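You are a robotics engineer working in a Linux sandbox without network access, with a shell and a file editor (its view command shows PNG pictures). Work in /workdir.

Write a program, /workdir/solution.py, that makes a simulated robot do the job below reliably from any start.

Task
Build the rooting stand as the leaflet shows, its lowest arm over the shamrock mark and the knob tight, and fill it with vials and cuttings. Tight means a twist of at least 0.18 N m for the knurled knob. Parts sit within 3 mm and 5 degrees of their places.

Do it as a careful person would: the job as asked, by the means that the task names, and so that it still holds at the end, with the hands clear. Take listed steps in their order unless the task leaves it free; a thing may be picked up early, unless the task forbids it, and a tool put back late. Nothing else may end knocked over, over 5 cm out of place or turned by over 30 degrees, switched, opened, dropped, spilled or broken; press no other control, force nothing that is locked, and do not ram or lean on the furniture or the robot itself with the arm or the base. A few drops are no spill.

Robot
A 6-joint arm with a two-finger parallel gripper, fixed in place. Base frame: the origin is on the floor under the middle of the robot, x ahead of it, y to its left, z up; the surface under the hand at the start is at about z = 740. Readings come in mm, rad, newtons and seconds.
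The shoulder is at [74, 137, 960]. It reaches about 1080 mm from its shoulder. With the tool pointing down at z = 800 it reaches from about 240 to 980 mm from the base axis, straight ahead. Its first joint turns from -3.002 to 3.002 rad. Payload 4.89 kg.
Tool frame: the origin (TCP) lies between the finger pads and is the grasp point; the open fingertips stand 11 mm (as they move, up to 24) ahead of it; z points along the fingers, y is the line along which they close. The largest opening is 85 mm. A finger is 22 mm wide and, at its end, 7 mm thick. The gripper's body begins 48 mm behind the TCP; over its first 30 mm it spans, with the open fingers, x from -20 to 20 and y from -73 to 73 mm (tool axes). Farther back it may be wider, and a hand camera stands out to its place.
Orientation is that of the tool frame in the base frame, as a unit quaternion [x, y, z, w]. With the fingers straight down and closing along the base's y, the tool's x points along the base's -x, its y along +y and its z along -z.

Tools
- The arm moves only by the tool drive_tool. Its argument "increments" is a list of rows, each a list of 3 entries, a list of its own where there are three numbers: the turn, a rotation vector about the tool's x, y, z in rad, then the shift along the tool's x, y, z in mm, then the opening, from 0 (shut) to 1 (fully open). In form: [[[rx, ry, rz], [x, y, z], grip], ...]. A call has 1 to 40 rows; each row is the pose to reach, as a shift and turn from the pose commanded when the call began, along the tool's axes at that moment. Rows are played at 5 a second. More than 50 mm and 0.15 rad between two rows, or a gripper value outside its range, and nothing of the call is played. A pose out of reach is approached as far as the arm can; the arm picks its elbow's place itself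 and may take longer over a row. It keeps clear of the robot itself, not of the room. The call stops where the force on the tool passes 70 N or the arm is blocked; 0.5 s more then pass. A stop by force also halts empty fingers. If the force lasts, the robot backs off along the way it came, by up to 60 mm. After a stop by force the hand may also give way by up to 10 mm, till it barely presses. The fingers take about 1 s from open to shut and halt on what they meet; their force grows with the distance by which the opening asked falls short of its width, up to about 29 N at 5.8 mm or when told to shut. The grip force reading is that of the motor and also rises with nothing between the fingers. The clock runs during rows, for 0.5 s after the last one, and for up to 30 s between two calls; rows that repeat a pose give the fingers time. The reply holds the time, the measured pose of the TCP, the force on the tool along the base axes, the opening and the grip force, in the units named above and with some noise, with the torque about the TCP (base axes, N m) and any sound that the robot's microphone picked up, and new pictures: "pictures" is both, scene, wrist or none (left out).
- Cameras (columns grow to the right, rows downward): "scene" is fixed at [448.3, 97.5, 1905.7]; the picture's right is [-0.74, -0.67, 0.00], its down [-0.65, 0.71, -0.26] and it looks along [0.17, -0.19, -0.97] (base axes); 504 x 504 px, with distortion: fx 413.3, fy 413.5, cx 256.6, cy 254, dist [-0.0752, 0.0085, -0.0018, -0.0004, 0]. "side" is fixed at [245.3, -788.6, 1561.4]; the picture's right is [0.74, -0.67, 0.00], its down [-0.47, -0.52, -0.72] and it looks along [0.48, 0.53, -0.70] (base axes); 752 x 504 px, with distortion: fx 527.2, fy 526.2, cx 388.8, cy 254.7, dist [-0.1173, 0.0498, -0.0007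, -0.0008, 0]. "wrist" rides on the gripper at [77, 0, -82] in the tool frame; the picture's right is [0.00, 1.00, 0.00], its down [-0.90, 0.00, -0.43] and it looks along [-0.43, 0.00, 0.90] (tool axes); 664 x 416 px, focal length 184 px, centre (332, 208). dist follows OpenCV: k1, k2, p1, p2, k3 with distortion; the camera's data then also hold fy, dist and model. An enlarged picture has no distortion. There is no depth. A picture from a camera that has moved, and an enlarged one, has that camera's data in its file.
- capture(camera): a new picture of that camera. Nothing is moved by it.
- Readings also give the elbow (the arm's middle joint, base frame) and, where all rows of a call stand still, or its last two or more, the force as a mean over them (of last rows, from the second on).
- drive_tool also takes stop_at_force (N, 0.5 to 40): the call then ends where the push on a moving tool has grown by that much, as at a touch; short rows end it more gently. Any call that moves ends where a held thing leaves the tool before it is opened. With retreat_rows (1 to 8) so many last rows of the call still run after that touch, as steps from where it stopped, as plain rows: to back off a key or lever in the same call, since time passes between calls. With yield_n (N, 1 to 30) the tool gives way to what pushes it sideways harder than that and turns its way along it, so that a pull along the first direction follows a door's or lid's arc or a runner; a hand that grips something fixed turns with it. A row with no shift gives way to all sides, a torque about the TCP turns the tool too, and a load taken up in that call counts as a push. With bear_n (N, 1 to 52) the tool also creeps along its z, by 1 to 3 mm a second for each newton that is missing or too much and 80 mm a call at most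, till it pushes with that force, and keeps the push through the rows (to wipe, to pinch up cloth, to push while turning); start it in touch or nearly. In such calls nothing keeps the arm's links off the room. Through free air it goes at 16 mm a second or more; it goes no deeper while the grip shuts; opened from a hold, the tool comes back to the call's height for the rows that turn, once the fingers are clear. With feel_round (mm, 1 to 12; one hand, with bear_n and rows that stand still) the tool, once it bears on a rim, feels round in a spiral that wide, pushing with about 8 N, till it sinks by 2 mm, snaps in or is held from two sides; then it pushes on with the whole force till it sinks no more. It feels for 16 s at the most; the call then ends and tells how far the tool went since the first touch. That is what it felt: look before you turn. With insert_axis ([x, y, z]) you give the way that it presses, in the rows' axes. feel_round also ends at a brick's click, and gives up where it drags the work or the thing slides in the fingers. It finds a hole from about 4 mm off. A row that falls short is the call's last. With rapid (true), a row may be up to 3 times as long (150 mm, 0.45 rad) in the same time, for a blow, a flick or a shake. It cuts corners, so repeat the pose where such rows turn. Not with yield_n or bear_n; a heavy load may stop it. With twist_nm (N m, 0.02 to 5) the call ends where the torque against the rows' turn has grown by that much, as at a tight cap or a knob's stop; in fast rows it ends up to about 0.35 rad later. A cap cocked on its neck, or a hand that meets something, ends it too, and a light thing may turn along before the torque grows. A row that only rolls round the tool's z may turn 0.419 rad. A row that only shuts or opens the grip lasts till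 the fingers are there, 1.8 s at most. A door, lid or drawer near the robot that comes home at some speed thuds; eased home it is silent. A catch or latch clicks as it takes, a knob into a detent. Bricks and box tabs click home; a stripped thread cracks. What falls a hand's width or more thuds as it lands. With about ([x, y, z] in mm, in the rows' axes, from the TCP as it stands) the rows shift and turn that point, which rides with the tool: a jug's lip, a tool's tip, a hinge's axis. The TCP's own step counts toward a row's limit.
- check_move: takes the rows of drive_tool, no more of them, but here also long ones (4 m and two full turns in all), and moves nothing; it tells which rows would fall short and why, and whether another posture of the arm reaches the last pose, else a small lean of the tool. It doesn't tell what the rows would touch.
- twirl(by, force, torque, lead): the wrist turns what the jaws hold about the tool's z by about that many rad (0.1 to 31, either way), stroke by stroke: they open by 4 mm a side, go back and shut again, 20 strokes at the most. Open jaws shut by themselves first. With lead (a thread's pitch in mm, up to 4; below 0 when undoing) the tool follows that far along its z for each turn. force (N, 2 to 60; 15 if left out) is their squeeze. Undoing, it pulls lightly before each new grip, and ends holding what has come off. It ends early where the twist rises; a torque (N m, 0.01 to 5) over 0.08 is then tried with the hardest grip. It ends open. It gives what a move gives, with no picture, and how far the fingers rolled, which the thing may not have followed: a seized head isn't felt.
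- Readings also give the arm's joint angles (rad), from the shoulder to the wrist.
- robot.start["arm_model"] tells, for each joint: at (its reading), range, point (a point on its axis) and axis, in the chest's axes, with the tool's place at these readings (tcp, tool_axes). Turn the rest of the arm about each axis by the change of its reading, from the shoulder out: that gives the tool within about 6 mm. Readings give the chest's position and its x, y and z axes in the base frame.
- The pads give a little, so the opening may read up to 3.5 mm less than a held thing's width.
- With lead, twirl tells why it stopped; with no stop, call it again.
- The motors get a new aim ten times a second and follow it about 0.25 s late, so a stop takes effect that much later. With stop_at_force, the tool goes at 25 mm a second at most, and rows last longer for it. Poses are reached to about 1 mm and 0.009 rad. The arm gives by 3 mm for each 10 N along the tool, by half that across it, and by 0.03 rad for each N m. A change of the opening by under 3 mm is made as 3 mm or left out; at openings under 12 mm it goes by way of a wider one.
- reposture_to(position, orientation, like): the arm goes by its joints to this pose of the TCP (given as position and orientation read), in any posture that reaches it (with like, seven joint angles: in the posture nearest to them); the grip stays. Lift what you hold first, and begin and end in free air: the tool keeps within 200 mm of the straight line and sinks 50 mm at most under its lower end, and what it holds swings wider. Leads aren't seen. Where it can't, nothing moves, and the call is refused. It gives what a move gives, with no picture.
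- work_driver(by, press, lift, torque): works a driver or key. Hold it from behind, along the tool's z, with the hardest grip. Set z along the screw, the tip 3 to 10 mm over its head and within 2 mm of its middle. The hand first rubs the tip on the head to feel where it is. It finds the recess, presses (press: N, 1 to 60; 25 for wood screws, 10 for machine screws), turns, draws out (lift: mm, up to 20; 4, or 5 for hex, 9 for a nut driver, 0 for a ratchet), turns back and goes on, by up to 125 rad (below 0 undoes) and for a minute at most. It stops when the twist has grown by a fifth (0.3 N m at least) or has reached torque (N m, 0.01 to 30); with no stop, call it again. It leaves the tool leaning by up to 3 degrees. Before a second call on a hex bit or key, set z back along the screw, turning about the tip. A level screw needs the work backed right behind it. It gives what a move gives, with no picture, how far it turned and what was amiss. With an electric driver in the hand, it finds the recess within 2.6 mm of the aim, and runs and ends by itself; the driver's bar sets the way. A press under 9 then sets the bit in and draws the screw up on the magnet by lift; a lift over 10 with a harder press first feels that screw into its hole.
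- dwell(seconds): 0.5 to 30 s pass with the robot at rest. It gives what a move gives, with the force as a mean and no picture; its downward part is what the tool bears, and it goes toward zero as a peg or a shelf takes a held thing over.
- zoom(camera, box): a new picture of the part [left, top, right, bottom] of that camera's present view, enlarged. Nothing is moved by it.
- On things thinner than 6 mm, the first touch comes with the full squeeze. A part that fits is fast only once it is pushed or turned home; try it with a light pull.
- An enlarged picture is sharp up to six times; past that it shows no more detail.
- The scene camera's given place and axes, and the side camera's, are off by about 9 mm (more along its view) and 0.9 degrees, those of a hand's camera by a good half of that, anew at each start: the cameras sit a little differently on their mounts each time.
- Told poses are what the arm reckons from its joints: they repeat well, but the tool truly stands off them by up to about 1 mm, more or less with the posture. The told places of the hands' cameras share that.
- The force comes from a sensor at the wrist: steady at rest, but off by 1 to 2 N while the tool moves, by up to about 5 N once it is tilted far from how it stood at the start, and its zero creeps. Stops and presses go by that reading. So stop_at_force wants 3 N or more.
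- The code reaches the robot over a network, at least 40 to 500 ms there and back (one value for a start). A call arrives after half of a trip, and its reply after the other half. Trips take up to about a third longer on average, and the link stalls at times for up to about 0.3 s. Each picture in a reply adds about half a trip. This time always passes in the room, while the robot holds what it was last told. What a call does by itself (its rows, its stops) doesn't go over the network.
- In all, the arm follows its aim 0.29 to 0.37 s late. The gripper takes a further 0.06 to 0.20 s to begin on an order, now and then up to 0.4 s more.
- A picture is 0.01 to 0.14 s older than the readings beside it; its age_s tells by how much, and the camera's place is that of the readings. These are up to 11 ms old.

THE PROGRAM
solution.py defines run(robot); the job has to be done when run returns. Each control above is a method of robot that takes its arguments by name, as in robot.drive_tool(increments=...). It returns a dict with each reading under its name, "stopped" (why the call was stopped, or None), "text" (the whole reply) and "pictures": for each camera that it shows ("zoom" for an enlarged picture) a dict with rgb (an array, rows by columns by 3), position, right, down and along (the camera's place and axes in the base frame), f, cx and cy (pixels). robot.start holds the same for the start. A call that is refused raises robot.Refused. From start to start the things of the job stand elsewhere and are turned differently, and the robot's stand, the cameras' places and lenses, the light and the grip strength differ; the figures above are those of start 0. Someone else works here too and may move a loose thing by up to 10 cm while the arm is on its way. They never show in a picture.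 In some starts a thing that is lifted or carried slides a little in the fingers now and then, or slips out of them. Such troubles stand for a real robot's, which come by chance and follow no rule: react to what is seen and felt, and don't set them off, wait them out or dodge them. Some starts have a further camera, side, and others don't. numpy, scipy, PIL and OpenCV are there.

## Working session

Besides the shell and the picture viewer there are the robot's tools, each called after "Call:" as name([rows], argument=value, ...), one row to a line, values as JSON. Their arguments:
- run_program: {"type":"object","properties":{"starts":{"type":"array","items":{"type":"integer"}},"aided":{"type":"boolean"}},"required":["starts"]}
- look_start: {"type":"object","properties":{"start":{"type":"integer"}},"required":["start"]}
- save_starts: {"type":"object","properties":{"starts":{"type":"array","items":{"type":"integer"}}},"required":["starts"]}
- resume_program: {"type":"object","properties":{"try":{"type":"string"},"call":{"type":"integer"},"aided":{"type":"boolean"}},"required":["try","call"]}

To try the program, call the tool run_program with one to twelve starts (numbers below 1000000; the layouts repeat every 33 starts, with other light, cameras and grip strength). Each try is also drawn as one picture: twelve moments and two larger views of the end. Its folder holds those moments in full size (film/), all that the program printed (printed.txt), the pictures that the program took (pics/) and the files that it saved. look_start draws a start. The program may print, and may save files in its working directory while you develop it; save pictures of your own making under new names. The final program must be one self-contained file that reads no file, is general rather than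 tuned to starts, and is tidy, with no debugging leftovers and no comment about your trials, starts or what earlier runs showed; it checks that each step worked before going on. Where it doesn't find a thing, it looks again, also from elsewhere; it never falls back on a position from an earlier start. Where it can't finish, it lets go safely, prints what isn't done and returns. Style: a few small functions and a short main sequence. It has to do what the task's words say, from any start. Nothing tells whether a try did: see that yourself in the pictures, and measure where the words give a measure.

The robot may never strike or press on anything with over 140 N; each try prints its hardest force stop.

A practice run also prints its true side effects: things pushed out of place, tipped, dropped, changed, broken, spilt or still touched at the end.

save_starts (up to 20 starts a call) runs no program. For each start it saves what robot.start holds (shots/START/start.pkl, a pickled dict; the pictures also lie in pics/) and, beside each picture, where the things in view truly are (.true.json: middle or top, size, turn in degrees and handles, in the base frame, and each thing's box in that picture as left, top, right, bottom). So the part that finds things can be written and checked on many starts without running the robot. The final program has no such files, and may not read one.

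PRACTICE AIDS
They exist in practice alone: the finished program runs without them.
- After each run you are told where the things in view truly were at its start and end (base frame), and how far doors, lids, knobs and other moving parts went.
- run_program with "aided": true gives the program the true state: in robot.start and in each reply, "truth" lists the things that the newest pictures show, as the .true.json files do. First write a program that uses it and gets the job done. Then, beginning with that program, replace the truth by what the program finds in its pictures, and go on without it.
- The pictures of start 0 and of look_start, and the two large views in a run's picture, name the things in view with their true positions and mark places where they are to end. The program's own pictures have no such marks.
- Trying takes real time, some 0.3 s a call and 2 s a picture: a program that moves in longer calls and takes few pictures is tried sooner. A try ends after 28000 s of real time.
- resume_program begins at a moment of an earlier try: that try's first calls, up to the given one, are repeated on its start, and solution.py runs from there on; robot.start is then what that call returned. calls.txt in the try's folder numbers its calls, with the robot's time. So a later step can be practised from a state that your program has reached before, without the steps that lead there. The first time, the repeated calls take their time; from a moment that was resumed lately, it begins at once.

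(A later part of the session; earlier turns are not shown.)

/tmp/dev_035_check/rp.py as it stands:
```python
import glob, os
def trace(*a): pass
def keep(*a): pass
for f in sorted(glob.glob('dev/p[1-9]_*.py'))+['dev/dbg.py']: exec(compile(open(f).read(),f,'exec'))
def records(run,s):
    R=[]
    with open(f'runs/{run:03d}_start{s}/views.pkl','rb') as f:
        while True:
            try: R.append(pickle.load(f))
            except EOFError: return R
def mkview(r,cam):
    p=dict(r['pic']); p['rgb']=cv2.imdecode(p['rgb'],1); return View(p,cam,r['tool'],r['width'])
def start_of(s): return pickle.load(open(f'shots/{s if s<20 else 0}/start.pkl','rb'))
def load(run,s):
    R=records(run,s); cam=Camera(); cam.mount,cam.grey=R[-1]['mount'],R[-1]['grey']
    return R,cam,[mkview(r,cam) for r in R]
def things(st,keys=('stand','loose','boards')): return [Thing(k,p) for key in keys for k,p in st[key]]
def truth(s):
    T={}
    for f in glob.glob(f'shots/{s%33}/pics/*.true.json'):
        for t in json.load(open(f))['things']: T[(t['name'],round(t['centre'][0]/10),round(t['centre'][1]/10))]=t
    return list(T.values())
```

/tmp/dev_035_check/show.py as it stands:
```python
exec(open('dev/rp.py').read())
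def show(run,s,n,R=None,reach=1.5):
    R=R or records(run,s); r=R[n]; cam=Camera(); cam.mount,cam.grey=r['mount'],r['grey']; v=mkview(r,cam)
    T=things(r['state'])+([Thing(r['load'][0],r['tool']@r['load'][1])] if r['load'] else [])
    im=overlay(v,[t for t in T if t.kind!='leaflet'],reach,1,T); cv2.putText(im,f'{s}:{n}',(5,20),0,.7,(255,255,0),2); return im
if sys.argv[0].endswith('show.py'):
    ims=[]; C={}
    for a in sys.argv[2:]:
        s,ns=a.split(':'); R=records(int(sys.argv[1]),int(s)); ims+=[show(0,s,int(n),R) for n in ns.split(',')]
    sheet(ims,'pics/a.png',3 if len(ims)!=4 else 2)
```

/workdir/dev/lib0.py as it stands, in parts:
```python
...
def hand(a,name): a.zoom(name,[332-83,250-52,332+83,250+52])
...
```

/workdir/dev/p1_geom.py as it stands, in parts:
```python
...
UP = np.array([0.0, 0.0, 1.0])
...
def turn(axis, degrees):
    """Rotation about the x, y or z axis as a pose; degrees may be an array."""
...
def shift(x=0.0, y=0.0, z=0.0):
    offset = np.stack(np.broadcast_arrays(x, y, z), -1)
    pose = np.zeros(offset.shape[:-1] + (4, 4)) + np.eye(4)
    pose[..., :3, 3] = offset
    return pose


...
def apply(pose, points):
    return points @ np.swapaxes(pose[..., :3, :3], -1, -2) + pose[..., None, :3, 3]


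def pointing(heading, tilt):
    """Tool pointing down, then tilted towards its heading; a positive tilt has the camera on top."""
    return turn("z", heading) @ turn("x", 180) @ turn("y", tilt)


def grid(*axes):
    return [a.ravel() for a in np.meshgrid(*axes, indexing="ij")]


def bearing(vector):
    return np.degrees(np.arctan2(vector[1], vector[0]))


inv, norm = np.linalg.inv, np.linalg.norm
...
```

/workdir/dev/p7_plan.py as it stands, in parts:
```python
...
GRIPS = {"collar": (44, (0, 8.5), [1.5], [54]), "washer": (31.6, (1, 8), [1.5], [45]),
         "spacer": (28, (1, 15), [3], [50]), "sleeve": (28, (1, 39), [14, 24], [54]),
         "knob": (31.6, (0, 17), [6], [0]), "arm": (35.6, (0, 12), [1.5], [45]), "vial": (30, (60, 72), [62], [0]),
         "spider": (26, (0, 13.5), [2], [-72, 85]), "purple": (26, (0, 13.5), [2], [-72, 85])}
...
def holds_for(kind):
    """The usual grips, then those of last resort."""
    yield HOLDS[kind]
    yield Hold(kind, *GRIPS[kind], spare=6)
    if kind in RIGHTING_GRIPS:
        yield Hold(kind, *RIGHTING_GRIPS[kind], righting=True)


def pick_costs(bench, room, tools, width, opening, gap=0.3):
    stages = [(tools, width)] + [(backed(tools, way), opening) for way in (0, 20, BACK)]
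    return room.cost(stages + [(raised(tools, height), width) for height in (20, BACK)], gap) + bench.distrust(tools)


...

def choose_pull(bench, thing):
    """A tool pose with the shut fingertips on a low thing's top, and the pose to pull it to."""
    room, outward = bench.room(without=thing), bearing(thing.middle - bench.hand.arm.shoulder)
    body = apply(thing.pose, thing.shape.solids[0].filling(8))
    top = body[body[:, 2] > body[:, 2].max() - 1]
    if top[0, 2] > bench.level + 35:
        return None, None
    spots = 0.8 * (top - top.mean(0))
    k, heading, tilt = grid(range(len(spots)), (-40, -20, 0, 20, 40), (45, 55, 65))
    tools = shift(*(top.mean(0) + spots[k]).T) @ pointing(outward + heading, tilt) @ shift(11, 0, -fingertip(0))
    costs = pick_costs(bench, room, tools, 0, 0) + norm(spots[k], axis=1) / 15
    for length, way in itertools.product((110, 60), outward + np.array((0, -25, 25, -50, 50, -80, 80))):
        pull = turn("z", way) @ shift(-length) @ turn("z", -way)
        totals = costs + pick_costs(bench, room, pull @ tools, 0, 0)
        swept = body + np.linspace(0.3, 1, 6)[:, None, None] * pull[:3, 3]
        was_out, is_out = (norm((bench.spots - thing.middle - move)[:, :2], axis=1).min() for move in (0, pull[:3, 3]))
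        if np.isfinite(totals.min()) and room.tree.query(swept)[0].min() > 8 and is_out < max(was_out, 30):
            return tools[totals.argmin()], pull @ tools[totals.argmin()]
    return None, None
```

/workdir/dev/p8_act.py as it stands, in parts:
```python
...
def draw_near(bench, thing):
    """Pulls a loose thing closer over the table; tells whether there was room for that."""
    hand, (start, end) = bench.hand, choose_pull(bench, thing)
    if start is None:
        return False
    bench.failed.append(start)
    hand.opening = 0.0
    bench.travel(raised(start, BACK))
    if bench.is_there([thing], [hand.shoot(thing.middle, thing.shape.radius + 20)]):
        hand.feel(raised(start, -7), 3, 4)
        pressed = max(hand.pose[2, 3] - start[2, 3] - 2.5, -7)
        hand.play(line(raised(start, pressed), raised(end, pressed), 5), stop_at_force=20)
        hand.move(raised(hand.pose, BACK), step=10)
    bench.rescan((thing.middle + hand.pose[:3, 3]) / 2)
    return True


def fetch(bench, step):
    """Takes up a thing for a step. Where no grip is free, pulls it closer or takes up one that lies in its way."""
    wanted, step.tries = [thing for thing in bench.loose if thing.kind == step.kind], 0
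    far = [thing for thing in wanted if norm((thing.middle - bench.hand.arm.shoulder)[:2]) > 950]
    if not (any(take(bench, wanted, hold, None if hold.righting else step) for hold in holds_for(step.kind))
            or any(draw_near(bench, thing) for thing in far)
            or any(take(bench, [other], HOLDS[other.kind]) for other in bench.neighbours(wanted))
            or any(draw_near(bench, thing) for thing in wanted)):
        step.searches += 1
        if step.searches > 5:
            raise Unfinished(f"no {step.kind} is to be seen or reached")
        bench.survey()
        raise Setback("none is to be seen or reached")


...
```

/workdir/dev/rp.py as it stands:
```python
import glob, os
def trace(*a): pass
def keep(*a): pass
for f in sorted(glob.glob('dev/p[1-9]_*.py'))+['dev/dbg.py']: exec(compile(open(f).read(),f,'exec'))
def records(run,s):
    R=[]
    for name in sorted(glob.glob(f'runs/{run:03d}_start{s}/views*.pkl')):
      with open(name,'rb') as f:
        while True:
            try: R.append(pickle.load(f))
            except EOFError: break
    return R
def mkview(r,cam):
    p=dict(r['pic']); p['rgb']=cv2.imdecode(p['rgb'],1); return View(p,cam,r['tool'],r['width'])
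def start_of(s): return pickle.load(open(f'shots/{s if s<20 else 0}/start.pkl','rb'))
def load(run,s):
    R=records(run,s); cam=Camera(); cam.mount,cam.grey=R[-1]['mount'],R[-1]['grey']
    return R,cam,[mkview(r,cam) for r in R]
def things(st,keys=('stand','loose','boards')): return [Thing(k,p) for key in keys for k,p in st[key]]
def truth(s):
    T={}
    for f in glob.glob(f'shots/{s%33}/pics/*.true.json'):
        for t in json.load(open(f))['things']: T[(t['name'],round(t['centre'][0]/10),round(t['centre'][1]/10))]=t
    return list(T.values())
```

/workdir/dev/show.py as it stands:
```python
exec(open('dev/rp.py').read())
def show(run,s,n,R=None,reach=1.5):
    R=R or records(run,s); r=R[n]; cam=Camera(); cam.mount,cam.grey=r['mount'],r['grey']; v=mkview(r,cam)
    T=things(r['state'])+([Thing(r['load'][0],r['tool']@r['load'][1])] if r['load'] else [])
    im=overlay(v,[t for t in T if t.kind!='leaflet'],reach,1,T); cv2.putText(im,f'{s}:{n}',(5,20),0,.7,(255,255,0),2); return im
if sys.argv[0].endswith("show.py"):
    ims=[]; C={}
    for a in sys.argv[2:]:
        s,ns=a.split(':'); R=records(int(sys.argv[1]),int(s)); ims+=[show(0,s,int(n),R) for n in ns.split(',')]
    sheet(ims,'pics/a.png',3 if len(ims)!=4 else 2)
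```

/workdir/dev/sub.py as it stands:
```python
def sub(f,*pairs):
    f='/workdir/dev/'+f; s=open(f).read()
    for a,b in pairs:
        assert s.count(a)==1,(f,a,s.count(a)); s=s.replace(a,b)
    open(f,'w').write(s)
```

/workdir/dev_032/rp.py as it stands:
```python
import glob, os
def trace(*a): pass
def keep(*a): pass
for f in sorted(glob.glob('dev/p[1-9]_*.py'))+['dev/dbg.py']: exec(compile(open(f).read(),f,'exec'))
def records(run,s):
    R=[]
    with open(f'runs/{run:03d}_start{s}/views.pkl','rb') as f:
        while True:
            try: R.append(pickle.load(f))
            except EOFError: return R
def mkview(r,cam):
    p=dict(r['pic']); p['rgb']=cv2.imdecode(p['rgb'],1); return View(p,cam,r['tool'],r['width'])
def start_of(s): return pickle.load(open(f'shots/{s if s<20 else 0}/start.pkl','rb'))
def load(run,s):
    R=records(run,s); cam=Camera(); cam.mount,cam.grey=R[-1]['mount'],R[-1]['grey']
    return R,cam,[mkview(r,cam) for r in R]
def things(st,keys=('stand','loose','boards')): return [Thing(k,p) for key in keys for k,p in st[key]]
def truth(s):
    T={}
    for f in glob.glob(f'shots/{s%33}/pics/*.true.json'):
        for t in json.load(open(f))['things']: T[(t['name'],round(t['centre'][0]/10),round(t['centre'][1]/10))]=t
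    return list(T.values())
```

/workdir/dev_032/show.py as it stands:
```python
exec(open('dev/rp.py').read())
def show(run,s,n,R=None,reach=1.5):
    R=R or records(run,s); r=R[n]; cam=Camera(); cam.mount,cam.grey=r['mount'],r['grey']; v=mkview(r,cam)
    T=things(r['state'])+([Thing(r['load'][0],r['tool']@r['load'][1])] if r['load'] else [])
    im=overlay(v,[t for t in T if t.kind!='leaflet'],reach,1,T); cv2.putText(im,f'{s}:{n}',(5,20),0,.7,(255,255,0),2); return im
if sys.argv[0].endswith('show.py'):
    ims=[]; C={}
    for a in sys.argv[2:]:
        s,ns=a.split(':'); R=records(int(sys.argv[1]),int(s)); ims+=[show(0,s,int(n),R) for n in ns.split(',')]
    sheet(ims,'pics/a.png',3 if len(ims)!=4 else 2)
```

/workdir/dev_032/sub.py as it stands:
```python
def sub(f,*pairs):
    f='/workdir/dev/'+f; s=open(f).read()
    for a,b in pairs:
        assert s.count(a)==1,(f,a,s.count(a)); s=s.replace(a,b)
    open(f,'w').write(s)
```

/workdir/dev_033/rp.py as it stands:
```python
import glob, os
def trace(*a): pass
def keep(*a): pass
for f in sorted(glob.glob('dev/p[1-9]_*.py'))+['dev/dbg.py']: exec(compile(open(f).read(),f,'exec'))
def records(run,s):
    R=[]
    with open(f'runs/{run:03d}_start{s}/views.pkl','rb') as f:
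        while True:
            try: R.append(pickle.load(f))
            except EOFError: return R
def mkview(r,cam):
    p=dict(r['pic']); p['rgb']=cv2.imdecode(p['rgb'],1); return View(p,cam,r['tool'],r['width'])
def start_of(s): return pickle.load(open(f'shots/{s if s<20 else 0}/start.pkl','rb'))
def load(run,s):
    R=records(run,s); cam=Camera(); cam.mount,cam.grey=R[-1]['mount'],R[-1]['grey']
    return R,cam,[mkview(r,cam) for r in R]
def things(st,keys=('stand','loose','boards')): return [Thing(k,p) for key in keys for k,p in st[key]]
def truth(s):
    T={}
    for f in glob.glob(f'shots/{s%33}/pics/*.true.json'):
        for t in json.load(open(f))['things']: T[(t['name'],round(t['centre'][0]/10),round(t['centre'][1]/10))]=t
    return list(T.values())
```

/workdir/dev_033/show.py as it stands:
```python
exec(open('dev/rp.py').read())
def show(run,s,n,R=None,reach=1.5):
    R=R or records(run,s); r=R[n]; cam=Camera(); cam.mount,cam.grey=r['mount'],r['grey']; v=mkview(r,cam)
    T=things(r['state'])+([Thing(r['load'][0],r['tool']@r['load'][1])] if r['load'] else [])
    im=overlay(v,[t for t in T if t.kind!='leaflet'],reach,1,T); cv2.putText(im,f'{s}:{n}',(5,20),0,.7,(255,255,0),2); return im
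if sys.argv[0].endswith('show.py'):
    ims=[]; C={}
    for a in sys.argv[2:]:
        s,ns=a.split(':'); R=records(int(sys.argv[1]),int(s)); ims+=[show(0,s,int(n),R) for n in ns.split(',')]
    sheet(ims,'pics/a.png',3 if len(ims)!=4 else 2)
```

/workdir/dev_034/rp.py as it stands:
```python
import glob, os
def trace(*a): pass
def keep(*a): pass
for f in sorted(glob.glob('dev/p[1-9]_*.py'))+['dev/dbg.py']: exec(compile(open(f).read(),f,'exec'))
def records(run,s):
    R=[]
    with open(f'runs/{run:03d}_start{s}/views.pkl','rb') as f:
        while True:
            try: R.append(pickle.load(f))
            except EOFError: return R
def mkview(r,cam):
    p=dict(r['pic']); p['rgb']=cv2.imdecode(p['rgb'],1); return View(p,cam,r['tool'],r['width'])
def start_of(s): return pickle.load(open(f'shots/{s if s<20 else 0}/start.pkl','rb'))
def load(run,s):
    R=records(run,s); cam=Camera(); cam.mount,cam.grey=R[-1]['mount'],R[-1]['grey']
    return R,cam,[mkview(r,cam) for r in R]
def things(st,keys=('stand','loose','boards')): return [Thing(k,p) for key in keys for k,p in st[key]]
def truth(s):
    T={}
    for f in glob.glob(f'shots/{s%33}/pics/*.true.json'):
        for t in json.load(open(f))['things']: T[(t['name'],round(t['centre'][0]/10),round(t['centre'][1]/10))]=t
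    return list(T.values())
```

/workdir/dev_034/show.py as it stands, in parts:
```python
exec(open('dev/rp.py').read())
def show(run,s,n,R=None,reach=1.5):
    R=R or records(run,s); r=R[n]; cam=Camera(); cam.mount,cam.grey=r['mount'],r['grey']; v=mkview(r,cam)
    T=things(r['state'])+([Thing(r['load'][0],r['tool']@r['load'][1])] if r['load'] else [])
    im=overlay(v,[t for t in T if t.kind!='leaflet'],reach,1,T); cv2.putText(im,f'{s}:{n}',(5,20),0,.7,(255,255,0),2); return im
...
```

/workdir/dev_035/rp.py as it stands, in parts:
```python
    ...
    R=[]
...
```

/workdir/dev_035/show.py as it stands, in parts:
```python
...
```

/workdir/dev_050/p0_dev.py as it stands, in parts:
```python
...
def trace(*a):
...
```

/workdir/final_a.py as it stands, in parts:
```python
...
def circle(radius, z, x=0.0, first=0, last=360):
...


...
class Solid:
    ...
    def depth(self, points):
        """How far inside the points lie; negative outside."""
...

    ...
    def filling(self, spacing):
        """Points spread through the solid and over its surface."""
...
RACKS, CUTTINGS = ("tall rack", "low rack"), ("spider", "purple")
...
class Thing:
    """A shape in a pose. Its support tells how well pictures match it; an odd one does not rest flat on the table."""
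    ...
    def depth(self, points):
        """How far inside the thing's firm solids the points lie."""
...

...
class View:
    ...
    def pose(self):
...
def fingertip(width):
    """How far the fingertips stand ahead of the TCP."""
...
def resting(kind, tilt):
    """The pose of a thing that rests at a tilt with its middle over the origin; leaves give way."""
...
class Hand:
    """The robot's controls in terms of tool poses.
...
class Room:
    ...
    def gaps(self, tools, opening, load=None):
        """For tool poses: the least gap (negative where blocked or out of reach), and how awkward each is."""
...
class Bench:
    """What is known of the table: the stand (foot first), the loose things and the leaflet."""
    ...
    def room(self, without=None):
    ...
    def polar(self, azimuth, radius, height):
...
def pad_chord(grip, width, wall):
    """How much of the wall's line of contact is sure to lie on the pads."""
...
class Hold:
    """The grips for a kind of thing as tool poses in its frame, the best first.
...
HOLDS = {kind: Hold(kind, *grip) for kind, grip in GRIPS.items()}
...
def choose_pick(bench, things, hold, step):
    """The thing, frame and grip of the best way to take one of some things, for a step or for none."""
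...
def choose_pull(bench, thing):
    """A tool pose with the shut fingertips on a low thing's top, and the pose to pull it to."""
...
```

```bash
cd /workdir; sed -n '/STEP 17 spider 1/,/STEP 17 spider 2/p' runs/067_start29/trace.txt | cut -c1-220; cat > dev/t68.py <<'EOF'
import types,json,pickle
exec(open('dev/rp.py').read())
np.set_printoptions(precision=1,suppress=True,linewidth=200)
def bench_of(run,s,n):
    R=records(run,s); r=R[n]; st=start_of(s%33)
    robot=types.SimpleNamespace(start=st); hand=Hand(robot); bench=Bench(hand)
    S=r['state']; bench.level=S['level']; bench.stand=things(S,('stand',)); bench.loose=things(S,('loose',)); bench.boards=things(S,('boards',))
    for t in bench.things: t.support=1
    hand.pose=r['tool']; hand.width=r['width']; hand.load=r['load'] and Thing(*r['load']); hand.camera.mount=r['mount']
    bench.spots=np.stack(grid(np.arange(100,750,30.),np.arange(200,750,30.),[740.]),-1)
    return bench
EOF
```

```text
1562 STEP 17 spider 1
1572   play 19 [477.50 579.40 929.50] miss [0.86, -0.61, -0.62] [-0.09, 0.02, 0.08] F [1.8, 1.0, -0.8] T [-0.12 0.26 0.14] w 0.00 22.80 t 1195.80  
1575   play 22 [675.10 429.10 839.60] miss [0.84, 0.28, -0.37] [-0.09, -0.11, -0.17] F [3.4, 2.5, -3.1] T [0.05 0.27 0.31] w 0.00 22.80 t 1201.00  
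1576 view 140
1579   play 18 4 [675.30 429.60 790.90] miss [3.55, 0.34, -2.33] [-0.15, -0.03, -0.2] F [3.9, 2.5, -2.8] T [0.04 0.34 0.37] w 0.00 21.50 t 1205.70 stopped in row 18: the force on the tool changed by as much as was asked;
1583   play 22 20 [596.00 506.10 789.10] miss [0.27, -0.55, -0.72] [0.33, -0.21, 0.08] F [4.0, 1.3, -3.4] T [0.20 0.34 0.39] w 0.00 23.00 t 1210.90  
1585   play 7 [596.10 506.10 833.80] miss [-0.19, 0.1, 0.23] [-0.06, -0.01, 0.15] F [4.1, 1.8, -4.0] T [0.22 0.33 0.39] w 0.00 23.00 t 1213.10  
1587   play 10 [651.20 347.80 995.20] miss [0.11, -0.34, -0.64] [0.02, 0.2, -0.03] F [2.3, 2.2, -3.4] T [0.10 0.30 0.32] w 0.00 23.00 t 1216.00  
1588 view 141
1590   play 10 [573.10 539.90 1006.10] miss [0.21, -0.28, 0.84] [-0.26, -0.01, 0.2] F [1.1, -0.8, 0.6] T [0.11 0.15 -0.03] w 0.00 22.90 t 1219.00  
1591 view 142
1594   play 15 [564.70 408.60 1007.40] miss [-0.35, -0.42, -0.46] [0.29, 0.22, -0.1] F [0.7, 0.4, 1.0] T [-0.07 0.10 0.00] w 0.00 22.70 t 1223.00  
1595 view 143
1597   play 15 [695.40 399.60 1006.50] miss [-0.12, -0.13, 0.44] [-0.2, -0.16, -0.06] F [1.0, -0.2, 0.0] T [0.02 0.14 -0.01] w 0.00 22.90 t 1227.00  
1598 view 144
1600 map [[low rack [541.0, 385.0, 756.0] 0.88] [tall rack [615.0, 311.0, 762.0] 0.86] [spider [670.0, 431.0, 756.0] 0.92]]
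1600 STEP 17 spider 2
```

```bash
cd /workdir; python3 dev/show.py 67 29:140,141,143,144
```

```text
(no output)
```

View /workdir/pics/a.png

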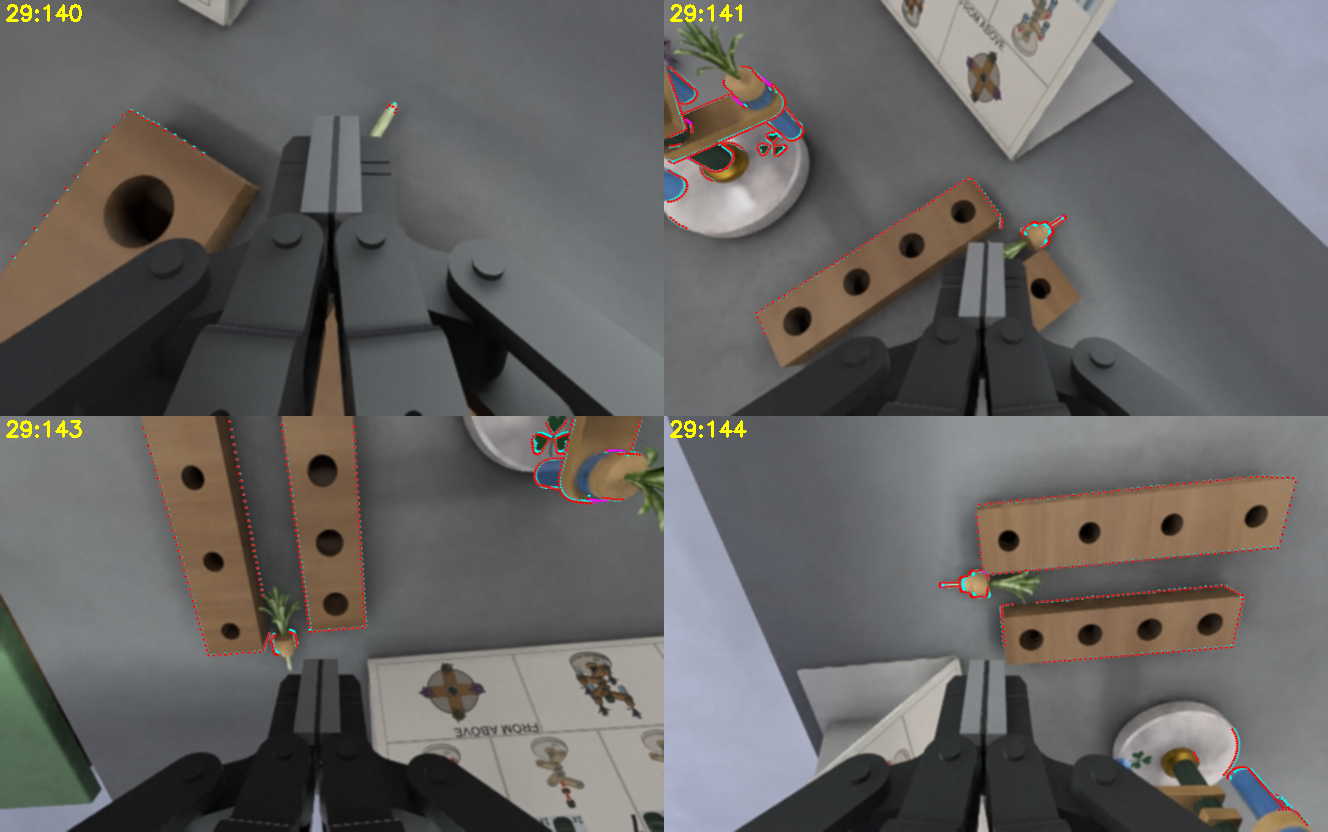

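```bash
cd /workdir; cat > dev/t69.py <<'EOF'
exec(open('dev/t68.py').read())
import time
for n in (140,146):
    bench=bench_of(67,29,n)
    th=[t for t in bench.loose if t.kind=='spider'][0]
    for rk in bench.loose:
        if rk.kind in RACKS: L=inv(rk.pose)@th.pose; print(rk.kind,L[:3,3],L[:3,2],'cork gap',cKDTree(rk.cloud).query(apply(th.pose,th.shape.solids[0].corners))[0].min().round(1))
    for heights in ([2],[-4],[-8],[-12],[-16]):
      for spare in (14,6):
        t0=time.time(); hold=Hold('spider',26,(0,13.5),heights,[-72,85],spare=spare); t1=time.time()
        t,f,g=choose_pick(bench,[th],hold,None)
        print(heights,spare,len(hold.grips),None if t is None else (g[:3,3],round(bearing([-g[2,2],g[2,0]])),(f@g)[:3,2],pad_chord(g,26,(0,13.5)),bench.room(without=th).gaps((f@g)[None],hold.opening)),round(t1-t0,1),round(time.time()-t1,1))
EOF
python3 dev/t69.py
```

```text
low rack [144.3 -59.6  14.2] [-1.   0.   0.1] cork gap 22.9
tall rack [144.3  45.2  13.7] [-1.   0.   0.1] cork gap 4.6
[2] 14 116 None 0.0 0.2
[2] 6 116 None 0.0 0.2
[-4] 14 110 None 0.0 0.1
[-4] 6 110 None 0.0 0.1
[-8] 14 106 (array([-16.4,   0. ,  -0.9]), 99, array([-0.1, -0.4, -0.9]), np.float64(12.75), (array([0.3]), array([2.2]))) 0.0 0.0
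[-8] 6 106 (array([-17.2,   0. ,  -5. ]), 108, array([-0.3, -0.3, -0.9]), np.float64(12.0), (array([2.2]), array([0.5]))) 0.0 0.1
[-12] 14 102 (array([-16.4,   0. ,  -4.9]), 99, array([-0.2, -0.2, -1. ]), np.float64(8.75), (array([4.4]), array([0.2]))) 0.0 0.0
[-12] 6 102 (array([-16.4,   0. ,  -4.9]), 99, array([-0.2, -0.2, -1. ]), np.float64(8.75), (array([3.6]), array([0.4]))) 0.0 0.0
[-16] 14 92 (array([-15.,   0.,  -5.]), 90, array([-0.1, -0.1, -1. ]), np.float64(6.0), (array([3.6]), array([0.6]))) 0.0 0.0
[-16] 6 92 (array([-15.,   0.,  -5.]), 90, array([-0.1, -0.1, -1. ]), np.float64(6.0), (array([2.7]), array([1.]))) 0.0 0.0
low rack [140.8 -59.2  13.9] [-1.   0.   0.1] cork gap 20.6
tall rack [140.8  45.7  13.4] [-1.   0.   0.1] cork gap 5.4
[2] 14 116 None 0.0 0.2
[2] 6 116 None 0.0 0.2
[-4] 14 110 None 0.0 0.2
[-4] 6 110 None 0.0 0.1
[-8] 14 106 None 0.0 0.1
[-8] 6 106 None 0.0 0.1
[-12] 14 102 (array([-16.4,   0. ,  -4.9]), 99, array([-0.2, -0.2, -1. ]), np.float64(8.75), (array([1.2]), array([1.4]))) 0.0 0.0
[-12] 6 102 (array([-16.4,   0. ,  -4.9]), 99, array([-0.2, -0.2, -1. ]), np.float64(8.75), (array([1.5]), array([1.5]))) 0.0 0.0
[-16] 14 92 (array([-15.,   0.,  -5.]), 90, array([-0.1, -0.1, -1. ]), np.float64(6.0), (array([3.3]), array([1.5]))) 0.0 0.0
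[-16] 6 92 (array([-15.,   0.,  -5.]), 90, array([-0.1, -0.1, -1. ]), np.float64(6.0), (array([2.4]), array([2.]))) 0.0 0.0
```

```bash
cd /workdir; cat > dev/t70.py <<'EOF'
exec(open('dev/t68.py').read())
seen={}
for f in sorted(glob.glob('runs/0[56]*/views0.pkl')):
    s=int(f.split('start')[1].split('/')[0]); 
    if s%33 in seen: continue
    with open(f,'rb') as g:
        while True:
            try: r=pickle.load(g)
            except EOFError: break
            if r['state'] and len(r['state']['loose'])>=21: seen[s%33]=r['state']; break
pickle.dump(seen,open('dev/layouts.pkl','wb')); print(sorted(seen))
def d2(rk,p):
    l=apply(inv(rk.pose),p)[0]; return norm((abs(l[:2])-rk.shape.high[:2]).clip(0))
rows=[];other={}
for s,S in seen.items():
    T=things(S,('loose',)); racks=[t for t in T if t.kind in RACKS]
    for t in T:
        if t.kind in CUTTINGS: rows.append([s]+[min(d2(r,apply(t.pose,z*UP)[0]) for r in racks) for z in (-33,-15,0,7,14,40,65)]+[t.pose[2,3]-S['level']])
        elif t.kind not in RACKS: other.setdefault(t.kind,[]).append(min(d2(r,t.middle) for r in racks))
rows=np.array(rows); print(rows[np.argsort(rows[:,4])][:22])
for k,v in other.items(): print(k,np.sort(v)[:8])
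print([norm((lambda T:(inv(T[0].pose)@T[1].pose)[:2,3])([t for t in things(S,('loose',)) if t.kind in RACKS])).round() for S in seen.values()])
EOF
python3 dev/t70.py
```

```text
[0, 1, 2, 3, 4, 5, 6, 7, 8, 9, 10, 11, 12, 13, 14, 15, 16, 17, 18, 19, 24, 29]
[[16.   0.   0.   0.   0.   0.   0.   0.  42.1]
 [24.  11.7 11.8 12.7 13.3 14.  17.4 21.2 31.6]
 [ 3.   3.4 17.6 19.3 13.7  8.2  0.   0.  21.2]
 [29.  40.9 29.5 20.  15.6 11.2  0.   0.  26.5]
 [ 4.   4.8 19.3 23.6 18.1 12.6  0.   0.  19.7]
 [ 1.  50.9 36.3 24.2 18.6 12.9  0.   0.  21.3]
 [29.  49.9 33.8 22.4 18.8 17.4 17.8 18.1 13.5]
 [14.  10.2 24.6 27.8 22.2 16.6  0.   0.  22.1]
 [29.  43.2 34.3 31.7 32.9 35.4 52.5 73.6 13.8]
 [10.  49.6 43.4 38.2 35.8 33.4 24.4 15.8 13.8]
 [ 5.  49.6 47.  44.9 43.9 42.9 39.3 36.6 13.5]
 [13.  61.  59.5 51.5 45.8 40.4 24.7 10.7 12.7]
 [12.  48.2 48.7 49.  49.2 49.4 50.  51.1 13.5]
 [ 2.  87.2 70.4 56.7 50.5 44.5 26.3 26.  12.8]
 [ 7.  54.5 51.5 50.2 51.1 52.8 55.  50.8 14.1]
 [17.  83.7 69.6 57.9 52.5 47.  26.7  7.3 13.3]
 [ 4.  91.7 74.  59.4 52.7 46.  23.1 14.8 13.4]
 [16.  83.9 69.9 59.9 56.  52.7 30.2  5.3 13.9]
 [ 4.  63.3 59.9 57.4 56.2 55.1 51.5 57.3 13.8]
 [24.  92.2 76.1 62.7 56.4 50.2 27.   4.6 13.4]
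 [ 9.  96.3 78.6 64.1 57.4 50.7 27.5 16.2 13.4]
 [ 7.  96.9 80.6 67.  60.7 54.3 30.8  8.1 14. ]]
vial [11.7 13.2 14.2 30.  33.9 35.2 35.8 38.8]
knob [ 62.8  68.8  70.8  75.3  87.7  91.2  93.9 101.9]
washer [ 61.9 203.5 297.5 301.5 312.8 317.5 324.3 347.1]
spacer [ 82.4 157.4 184.  198.  200.  223.9 241.4 271.3]
arm [276.3 294.8 332.6 346.5 364.3 367.5 376.5 379.7]
collar [122.3 143.6 180.  184.6 186.5 265.7 275.5 277.4]
sleeve [ 64.6 158.1 202.5 244.9 249.5 294.2 332.1 350.2]
[np.float64(105.0), np.float64(105.0), np.float64(111.0), np.float64(105.0), np.float64(106.0), np.float64(105.0), np.float64(105.0), np.float64(132.0), np.float64(116.0), np.float64(105.0), np.float64(105.0), np.float64(105.0), np.float64(97.0), np.float64(105.0), np.float64(105.0), np.float64(105.0), np.float64(105.0), np.float64(105.0), np.float64(120.0), np.float64(105.0), np.float64(146.0), np.float64(105.0)]
```

```bash
cd /workdir; for f in runs/0[4-6]*/trace.txt; do awk -v f=$f '/STEP/{s=$3" "$4} /play [0-9]+ 20 \[/ && /w 0\./ {print f, s, $5,$6,$7}' $f; done; cat > dev/t71.py <<'EOF'
exec(open('dev/t68.py').read())
bench=bench_of(67,29,140); bench.stand=[]; bench.boards=[]
bench.spots=np.stack(grid(np.arange(400,750,30.),np.arange(-300,300,30.),[740.]),-1)
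for kind,tilt in (('spacer',0),('washer',0),('arm',0),('vial',0),('knob',0),('sleeve',0),('spider',83)):
  for yaw in ((0,90,180) if kind in('arm','spider') else (0,)):
    out=[]
    for d in range(1020,1150,10):
        th=Thing(kind,bench.polar(0,d,0)@turn('z',yaw)@resting(kind,tilt)); th.support=1; bench.loose=[th]
        g=choose_pick(bench,[th],HOLDS[kind],None)[0] is not None
        p=choose_pull(bench,th)[0] is not None
        out.append('G' if g else 'p' if p else '.')
    print(kind,yaw,''.join(out),flush=True)
EOF
python3 dev/t71.py
```

```text
runs/048_start14/trace.txt  [934.90 -236.90 775.80]
runs/048_start14/trace.txt  [868.40 -111.00 776.10]
runs/048_start14/trace.txt  [684.00 -199.40 770.50]
runs/048_start14/trace.txt  [196.70 -481.60 788.30]
runs/049_start52/trace.txt 8 arm [909.50 -270.70 776.80]
runs/050_start37/trace.txt 8 arm [303.10 853.10 776.40]
runs/050_start4/trace.txt 8 arm [303.80 853.30 776.30]
runs/050_start52/trace.txt 8 arm [909.30 -269.90 776.80]
runs/050_start67/trace.txt 8 arm [269.20 849.60 776.30]
runs/050_start70/trace.txt 8 arm [303.20 852.80 777.20]
runs/050_start75/trace.txt 8 arm [188.90 844.30 776.40]
runs/050_start85/trace.txt 8 arm [909.10 -269.90 776.40]
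runs/051_start100/trace.txt 8 arm [268.70 848.50 776.90]
runs/051_start104/trace.txt 8 arm [184.30 862.80 776.20]
runs/051_start108/trace.txt 8 arm [189.50 844.40 776.60]
runs/051_start114/trace.txt 8 arm [835.90 423.80 776.20]
runs/053_start103/trace.txt 8 arm [303.30 854.20 776.40]
runs/053_start116/trace.txt 8 arm [317.80 814.90 777.00]
runs/053_start118/trace.txt 8 arm [908.20 -269.60 776.30]
runs/060_start133/trace.txt 8 arm [267.80 851.20 776.70]
runs/060_start134/trace.txt 0 collar [370.30 295.20 774.40]
runs/060_start134/trace.txt 0 collar [370.30 299.40 775.70]
runs/060_start134/trace.txt 0 collar [370.30 299.70 776.00]
runs/060_start134/trace.txt 0 collar [370.90 299.40 777.50]
runs/060_start134/trace.txt 0 collar [370.90 298.10 776.70]
runs/060_start134/trace.txt 0 collar [370.20 297.60 777.40]
runs/060_start134/trace.txt 0 collar [371.60 298.10 777.70]
runs/060_start134/trace.txt 0 collar [370.80 298.80 776.70]
runs/060_start134/trace.txt 0 collar [370.00 299.50 775.90]
runs/060_start134/trace.txt 0 collar [370.90 299.00 776.70]
runs/060_start134/trace.txt 0 collar [370.70 298.60 777.20]
runs/060_start134/trace.txt 0 collar [370.90 298.00 776.80]
runs/060_start134/trace.txt 0 collar [371.40 298.30 778.00]
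runs/060_start134/trace.txt 0 collar [371.20 298.30 776.60]
runs/060_start134/trace.txt 0 collar [370.70 298.00 777.10]
runs/060_start134/trace.txt 0 collar [370.50 298.80 778.30]
runs/060_start134/trace.txt 0 collar [370.90 298.60 776.10]
runs/060_start134/trace.txt 0 collar [370.90 298.60 777.10]
runs/060_start136/trace.txt 8 arm [303.80 853.50 776.80]
runs/060_start137/trace.txt 8 arm [183.80 862.90 776.30]
runs/060_start141/trace.txt 8 arm [189.90 849.50 777.20]
runs/064_start116/trace.txt 8 arm [315.70 810.50 777.00]
runs/064_start147/trace.txt 8 arm [831.90 423.20 776.40]
runs/064_start149/trace.txt 8 arm [314.30 810.90 776.20]
runs/064_start151/trace.txt 8 arm [907.10 -268.80 776.60]
runs/065_start166/trace.txt 8 arm [268.80 849.60 776.60]
runs/065_start169/trace.txt 8 arm [303.40 853.00 776.70]
runs/065_start170/trace.txt 8 arm [188.90 866.80 776.70]
runs/065_start184/trace.txt 8 arm [907.70 -271.00 776.70]
runs/067_start24/trace.txt 8 arm [780.90 503.40 776.50]
runs/067_start29/trace.txt 17 spider [596.00 506.10 789.10]
runs/067_start29/trace.txt 17 spider [595.20 504.00 789.20]
spacer 0 GGGGGGG......
washer 0 GGGGGGp......
arm 0 GGGGGGGGGp...
arm 90 ppppppp......
arm 180 GGGGGGGppp...
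vial 0 GGGGGGGG.....
knob 0 GGGGGGG......
sleeve 0 GGGGGGG......
spider 0 pppppp.......
spider 90 GGGGGGp......
spider 180 pppppp.......
```

```bash
cd /workdir; cat > /tmp/e.py <<'EOF'
exec(open('dev/sub.py').read())
sub('p7_plan.py',('''    yield HOLDS[kind]
    yield Hold(kind, *GRIPS[kind], spare=6)
''','''    width, wall, heights, best_tilts = GRIPS[kind]
    yield HOLDS[kind]
    yield Hold(kind, width, wall, heights, best_tilts, spare=6)
    if kind in CUTTINGS:
        yield Hold(kind, width, wall, (7, -8, -12, -16), best_tilts, spare=6)
'''))
EOF
python3 /tmp/e.py; cat > dev/t72.py <<'EOF'
exec(open('dev/t68.py').read())
import collections,time,sys
bench=bench_of(67,29,140); racks=[t for t in bench.loose if t.kind in RACKS]
rng=np.random.default_rng(int(sys.argv[1])); HS=list(holds_for('spider')); C=collections.Counter()
bench.loose=racks; tree=bench.room().tree
core=np.vstack([circle(13,0),circle(13,13.5),np.outer(np.arange(-33,60,4),UP),circle(8,45)])
n=0; bad=[]
while n<70:
    rk=racks[rng.integers(2)]; p=apply(rk.pose,np.array([rng.uniform(-160,160),rng.uniform(-60,60),0]))[0]
    th=Thing('spider',shift(*p)@turn('z',rng.uniform(0,360))@resting('spider',83)); th.support=1
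    pts=apply(th.pose,core)
    if max(r.depth(pts).max() for r in racks)>-1 or tree.query(pts)[0].min()<1: continue
    gap=tree.query(apply(th.pose,core[:74]))[0].min()
    if gap>16: continue
    n+=1; bench.loose=racks+[th]; t0=time.time()
    k=next((k for k,h in enumerate(HS) if choose_pick(bench,[th],h,None)[0]),None)
    C[k]+=1
    if k is None: bad.append(th.pose); print([(inv(r.pose)@th.pose)[:2,3] for r in racks][1],(inv(racks[1].pose)@th.pose)[:2,2],round(gap,1))
print(C); pickle.dump(bad,open(f'/tmp/bad{sys.argv[1]}.pkl','wb'))
EOF
time python3 dev/t72.py 1
```

```text
[-32.   57.9] [1.  0.2] 4.1
[-22.3  42.2] [0.9 0.3] 2.5
[-9.6 60.3] [-0.9 -0.3] 4.5
[-144.7  -17.3] [ 0.1 -1. ] 1.9
[16.3 44.8] [-1.   0.3] 4.8
[113.9  49.9] [-1.  -0.2] 6.8
[-62.5  55.9] [ 1. -0.] 8.1
[37.3 47.2] [-1.   0.1] 6.5
[-83.2  43.7] [-1.  -0.1] 2.1
[109.5  60.2] [-0.9 -0.3] 4.8
[37.6 53.4] [-0.9 -0.3] 9.0
[-46.7  56.5] [-0.9 -0.4] 8.6
[ 6.1 56.6] [-1.  -0.1] 7.7
[ 76.9 147. ] [-1.   0.1] 2.4
[-24.1 -44.8] [-1.  0.] 3.8
[15.6 56.7] [ 0.9 -0.4] 8.6
[44.7 55.7] [-1.  -0.2] 8.5
[-112.    44.2] [0.9 0.5] 5.0
[-133.7  117.5] [-0.1  1. ] 3.4
[108.6  51.2] [-1.  -0.1] 9.3
[45.9 42.2] [-1.   0.2] 2.1
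[15.  46.7] [-0.9  0.3] 6.6
[-28.6  55.9] [1. 0.] 7.9
[-9.6 59. ] [ 1.  -0.1] 5.1
[116.6  62.8] [-0.8 -0.6] 3.7
Counter({0: 32, None: 25, 2: 7, 1: 6})
real	0m27.695s
user	0m25.629s
sys	0m0.161s
```

```bash
cd /workdir; python3 - <<'EOF'
s=open('dev/p7_plan.py').read()
s=s[:s.index('def choose_pull(')]+'''def is_far(bench, thing):
    return norm((thing.middle - bench.hand.arm.shoulder)[:2]) > 950


def pulls(bench, room, thing, body):
    """The moves over the table that take a body no nearer to other things or the table's edge, the best first.

    They lead towards the robot, but what lies on its side goes along its axis so as not to roll from under the fingers.
    """
    ways = bearing(bench.hand.arm.shoulder - thing.middle) + np.array((0, -25, 25, -50, 50, -80, 80))
    if abs(thing.pose[2, 2]) < 0.5 and not is_far(bench, thing):
        ways = bearing(thing.pose[:2, 2]) + np.add.outer((0, -10, 10, -20, 20), (180, 0)).ravel()
    options = []
    for length, way in itertools.product((110, 60), ways):
        move = length * turn("z", way)[:3, 0]
        gaps = room.tree.query(body + np.linspace(0, 1, 9)[:, None, None] * move)[0].min(1)
        was_out, is_out = (norm((bench.spots - thing.middle - share * move)[:, :2], axis=1).min() for share in (0, 1))
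        if gaps[2:].min() > min(gaps[0] - 1, 8) and is_out < max(was_out, 30):
            options.append((min(gaps[-1], 16), shift(*move)))
    return [pull for _, pull in sorted(options, key=lambda option: -option[0])]


def choose_pull(bench, thing):
    """A tool pose with the shut fingertips on a low thing's top, and the pose to pull it to."""
    room, outward = bench.room(without=thing), bearing(thing.middle - bench.hand.arm.shoulder)
    body = apply(thing.pose, thing.shape.solids[0].filling(8))
    top = body[body[:, 2] > body[:, 2].max() - 1]
    if top[0, 2] > bench.level + 35:
        return None, None
    spots = 0.8 * (top - top.mean(0))
    k, heading, tilt = grid(range(len(spots)), range(-80, 81, 20), (0, 45, 55, 65))
    tools = shift(*(top.mean(0) + spots[k]).T) @ pointing(outward + heading, tilt) @ shift(11 * (tilt > 0), 0, -fingertip(0))
    costs = pick_costs(bench, room, tools, 0, 0) + norm(spots[k], axis=1) / 15 + tilt / 100
    for pull in pulls(bench, room, thing, body):
        totals = costs + pick_costs(bench, room, pull @ tools, 0, 0)
        if np.isfinite(totals.min()):
            return tools[totals.argmin()], pull @ tools[totals.argmin()]
    return None, None
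'''
open('dev/p7_plan.py','w').write(s)
exec(open('dev/sub.py').read())
sub('p8_act.py',('''    far = [thing for thing in wanted if norm((thing.middle - bench.hand.arm.shoulder)[:2]) > 950]
''',''),('''any(draw_near(bench, thing) for thing in far)''','''any(draw_near(bench, thing) for thing in wanted if is_far(bench, thing))'''),
('''    bench.failed.append(start)
''','''    trace("pull", thing.kind, start[:3, 3], start[:3, 2], end[:3, 3] - start[:3, 3])  # dev
    bench.failed.append(start)
'''))
EOF
cat > dev/t73.py <<'EOF'
exec(open('dev/t68.py').read())
import time
bench=bench_of(67,29,140); racks=[t for t in bench.loose if t.kind in RACKS]; HS=list(holds_for('spider'))
bench.spots=np.stack(grid(np.arange(100,800,30.),np.arange(130,750,30.),[740.]),-1)
real=[t for t in bench.loose if t.kind=='spider'][0]
for i,pose in enumerate([real.pose]+pickle.load(open('/tmp/bad1.pkl','rb'))):
    out=[]; t0=time.time(); bench.failed=[]
    for n in range(4):
        th=Thing('spider',pose); th.support=1; bench.loose=racks+[th]
        if (i or n) and any(choose_pick(bench,[th],h,None)[0] for h in HS): out.append('GRIP'); break
        a,b=choose_pull(bench,th)
        if a is None: out.append('none'); break
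        m=b[:3,3]-a[:3,3]; pose=shift(*m)@pose; out.append((round(norm(m)),round((bearing(m)-bearing(pose[:2,2]))%360),round(np.degrees(np.arccos(-a[2,2])))))
    print(i,out,round(time.time()-t0,1),flush=True)
EOF
python3 dev/t73.py; sed -i 's/range(1020,1150,10)/range(940,1150,10)/' dev/t71.py; time python3 dev/t71.py
```

```text
0 [(110, 180, 0), 'GRIP'] 0.2
1 [(110, 170, 0), 'GRIP'] 1.0
2 [(60, 350, 0), (60, 160, 0), (60, 340, 0), (60, 160, 0)] 4.5
3 [(60, 350, 0), (110, 340, 0), 'GRIP'] 2.0
4 [(110, 180, 0), 'GRIP'] 0.8
5 [(60, 10, 0), 'none'] 1.6
6 [(110, 180, 0), 'GRIP'] 0.9
7 [(110, 360, 0), (110, 360, 0), 'GRIP'] 2.0
8 [(110, 190, 0), 'GRIP'] 1.2
9 [(110, 350, 0), 'GRIP'] 1.1
10 [(110, 170, 0), 'GRIP'] 0.9
11 [(60, 340, 0), (60, 160, 0), (60, 340, 0), (60, 160, 0)] 5.3
12 ['none'] 0.9
13 [(60, 170, 0), 'none'] 2.3
14 [(110, 350, 45), 'GRIP'] 1.0
15 [(110, 170, 0), 'GRIP'] 0.9
16 ['none'] 0.8
17 [(60, 350, 0), (60, 170, 0), (60, 350, 0), (60, 170, 0)] 4.5
18 [(60, 340, 0), (60, 160, 0), (60, 340, 0), (60, 160, 0)] 3.7
19 [(110, 10, 45), 'GRIP'] 0.8
20 [(110, 180, 0), 'GRIP'] 0.8
21 [(110, 200, 0), 'GRIP'] 0.9
22 [(110, 200, 0), (110, 190, 0), 'GRIP'] 1.5
23 [(110, 180, 0), 'GRIP'] 1.3
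24 [(60, 190, 0), 'none'] 1.8
25 [(110, 170, 0), 'GRIP'] 1.0
spacer 0 GGGGGGGGGGGGGGG......
washer 0 GGGGGGGGGGGGGGp......
arm 0 GGGGGGGGGGGGGGGGGp...
arm 90 ppppppppppppppp......
arm 180 GGGGGGGGGGGGGGGppp...
vial 0 GGGGGGGGGGGGGGGG.....
knob 0 GGGGGGGGGGGGGGG......
sleeve 0 GGGGGGGGGGGGGGG......
spider 0 GGGGGGGGpppppp.......
spider 90 GGGGGGGGGGGGGGp......
spider 180 GGGGGGGGpppppp.......
real	0m41.557s
user	0m46.262s
sys	0m0.205s
```

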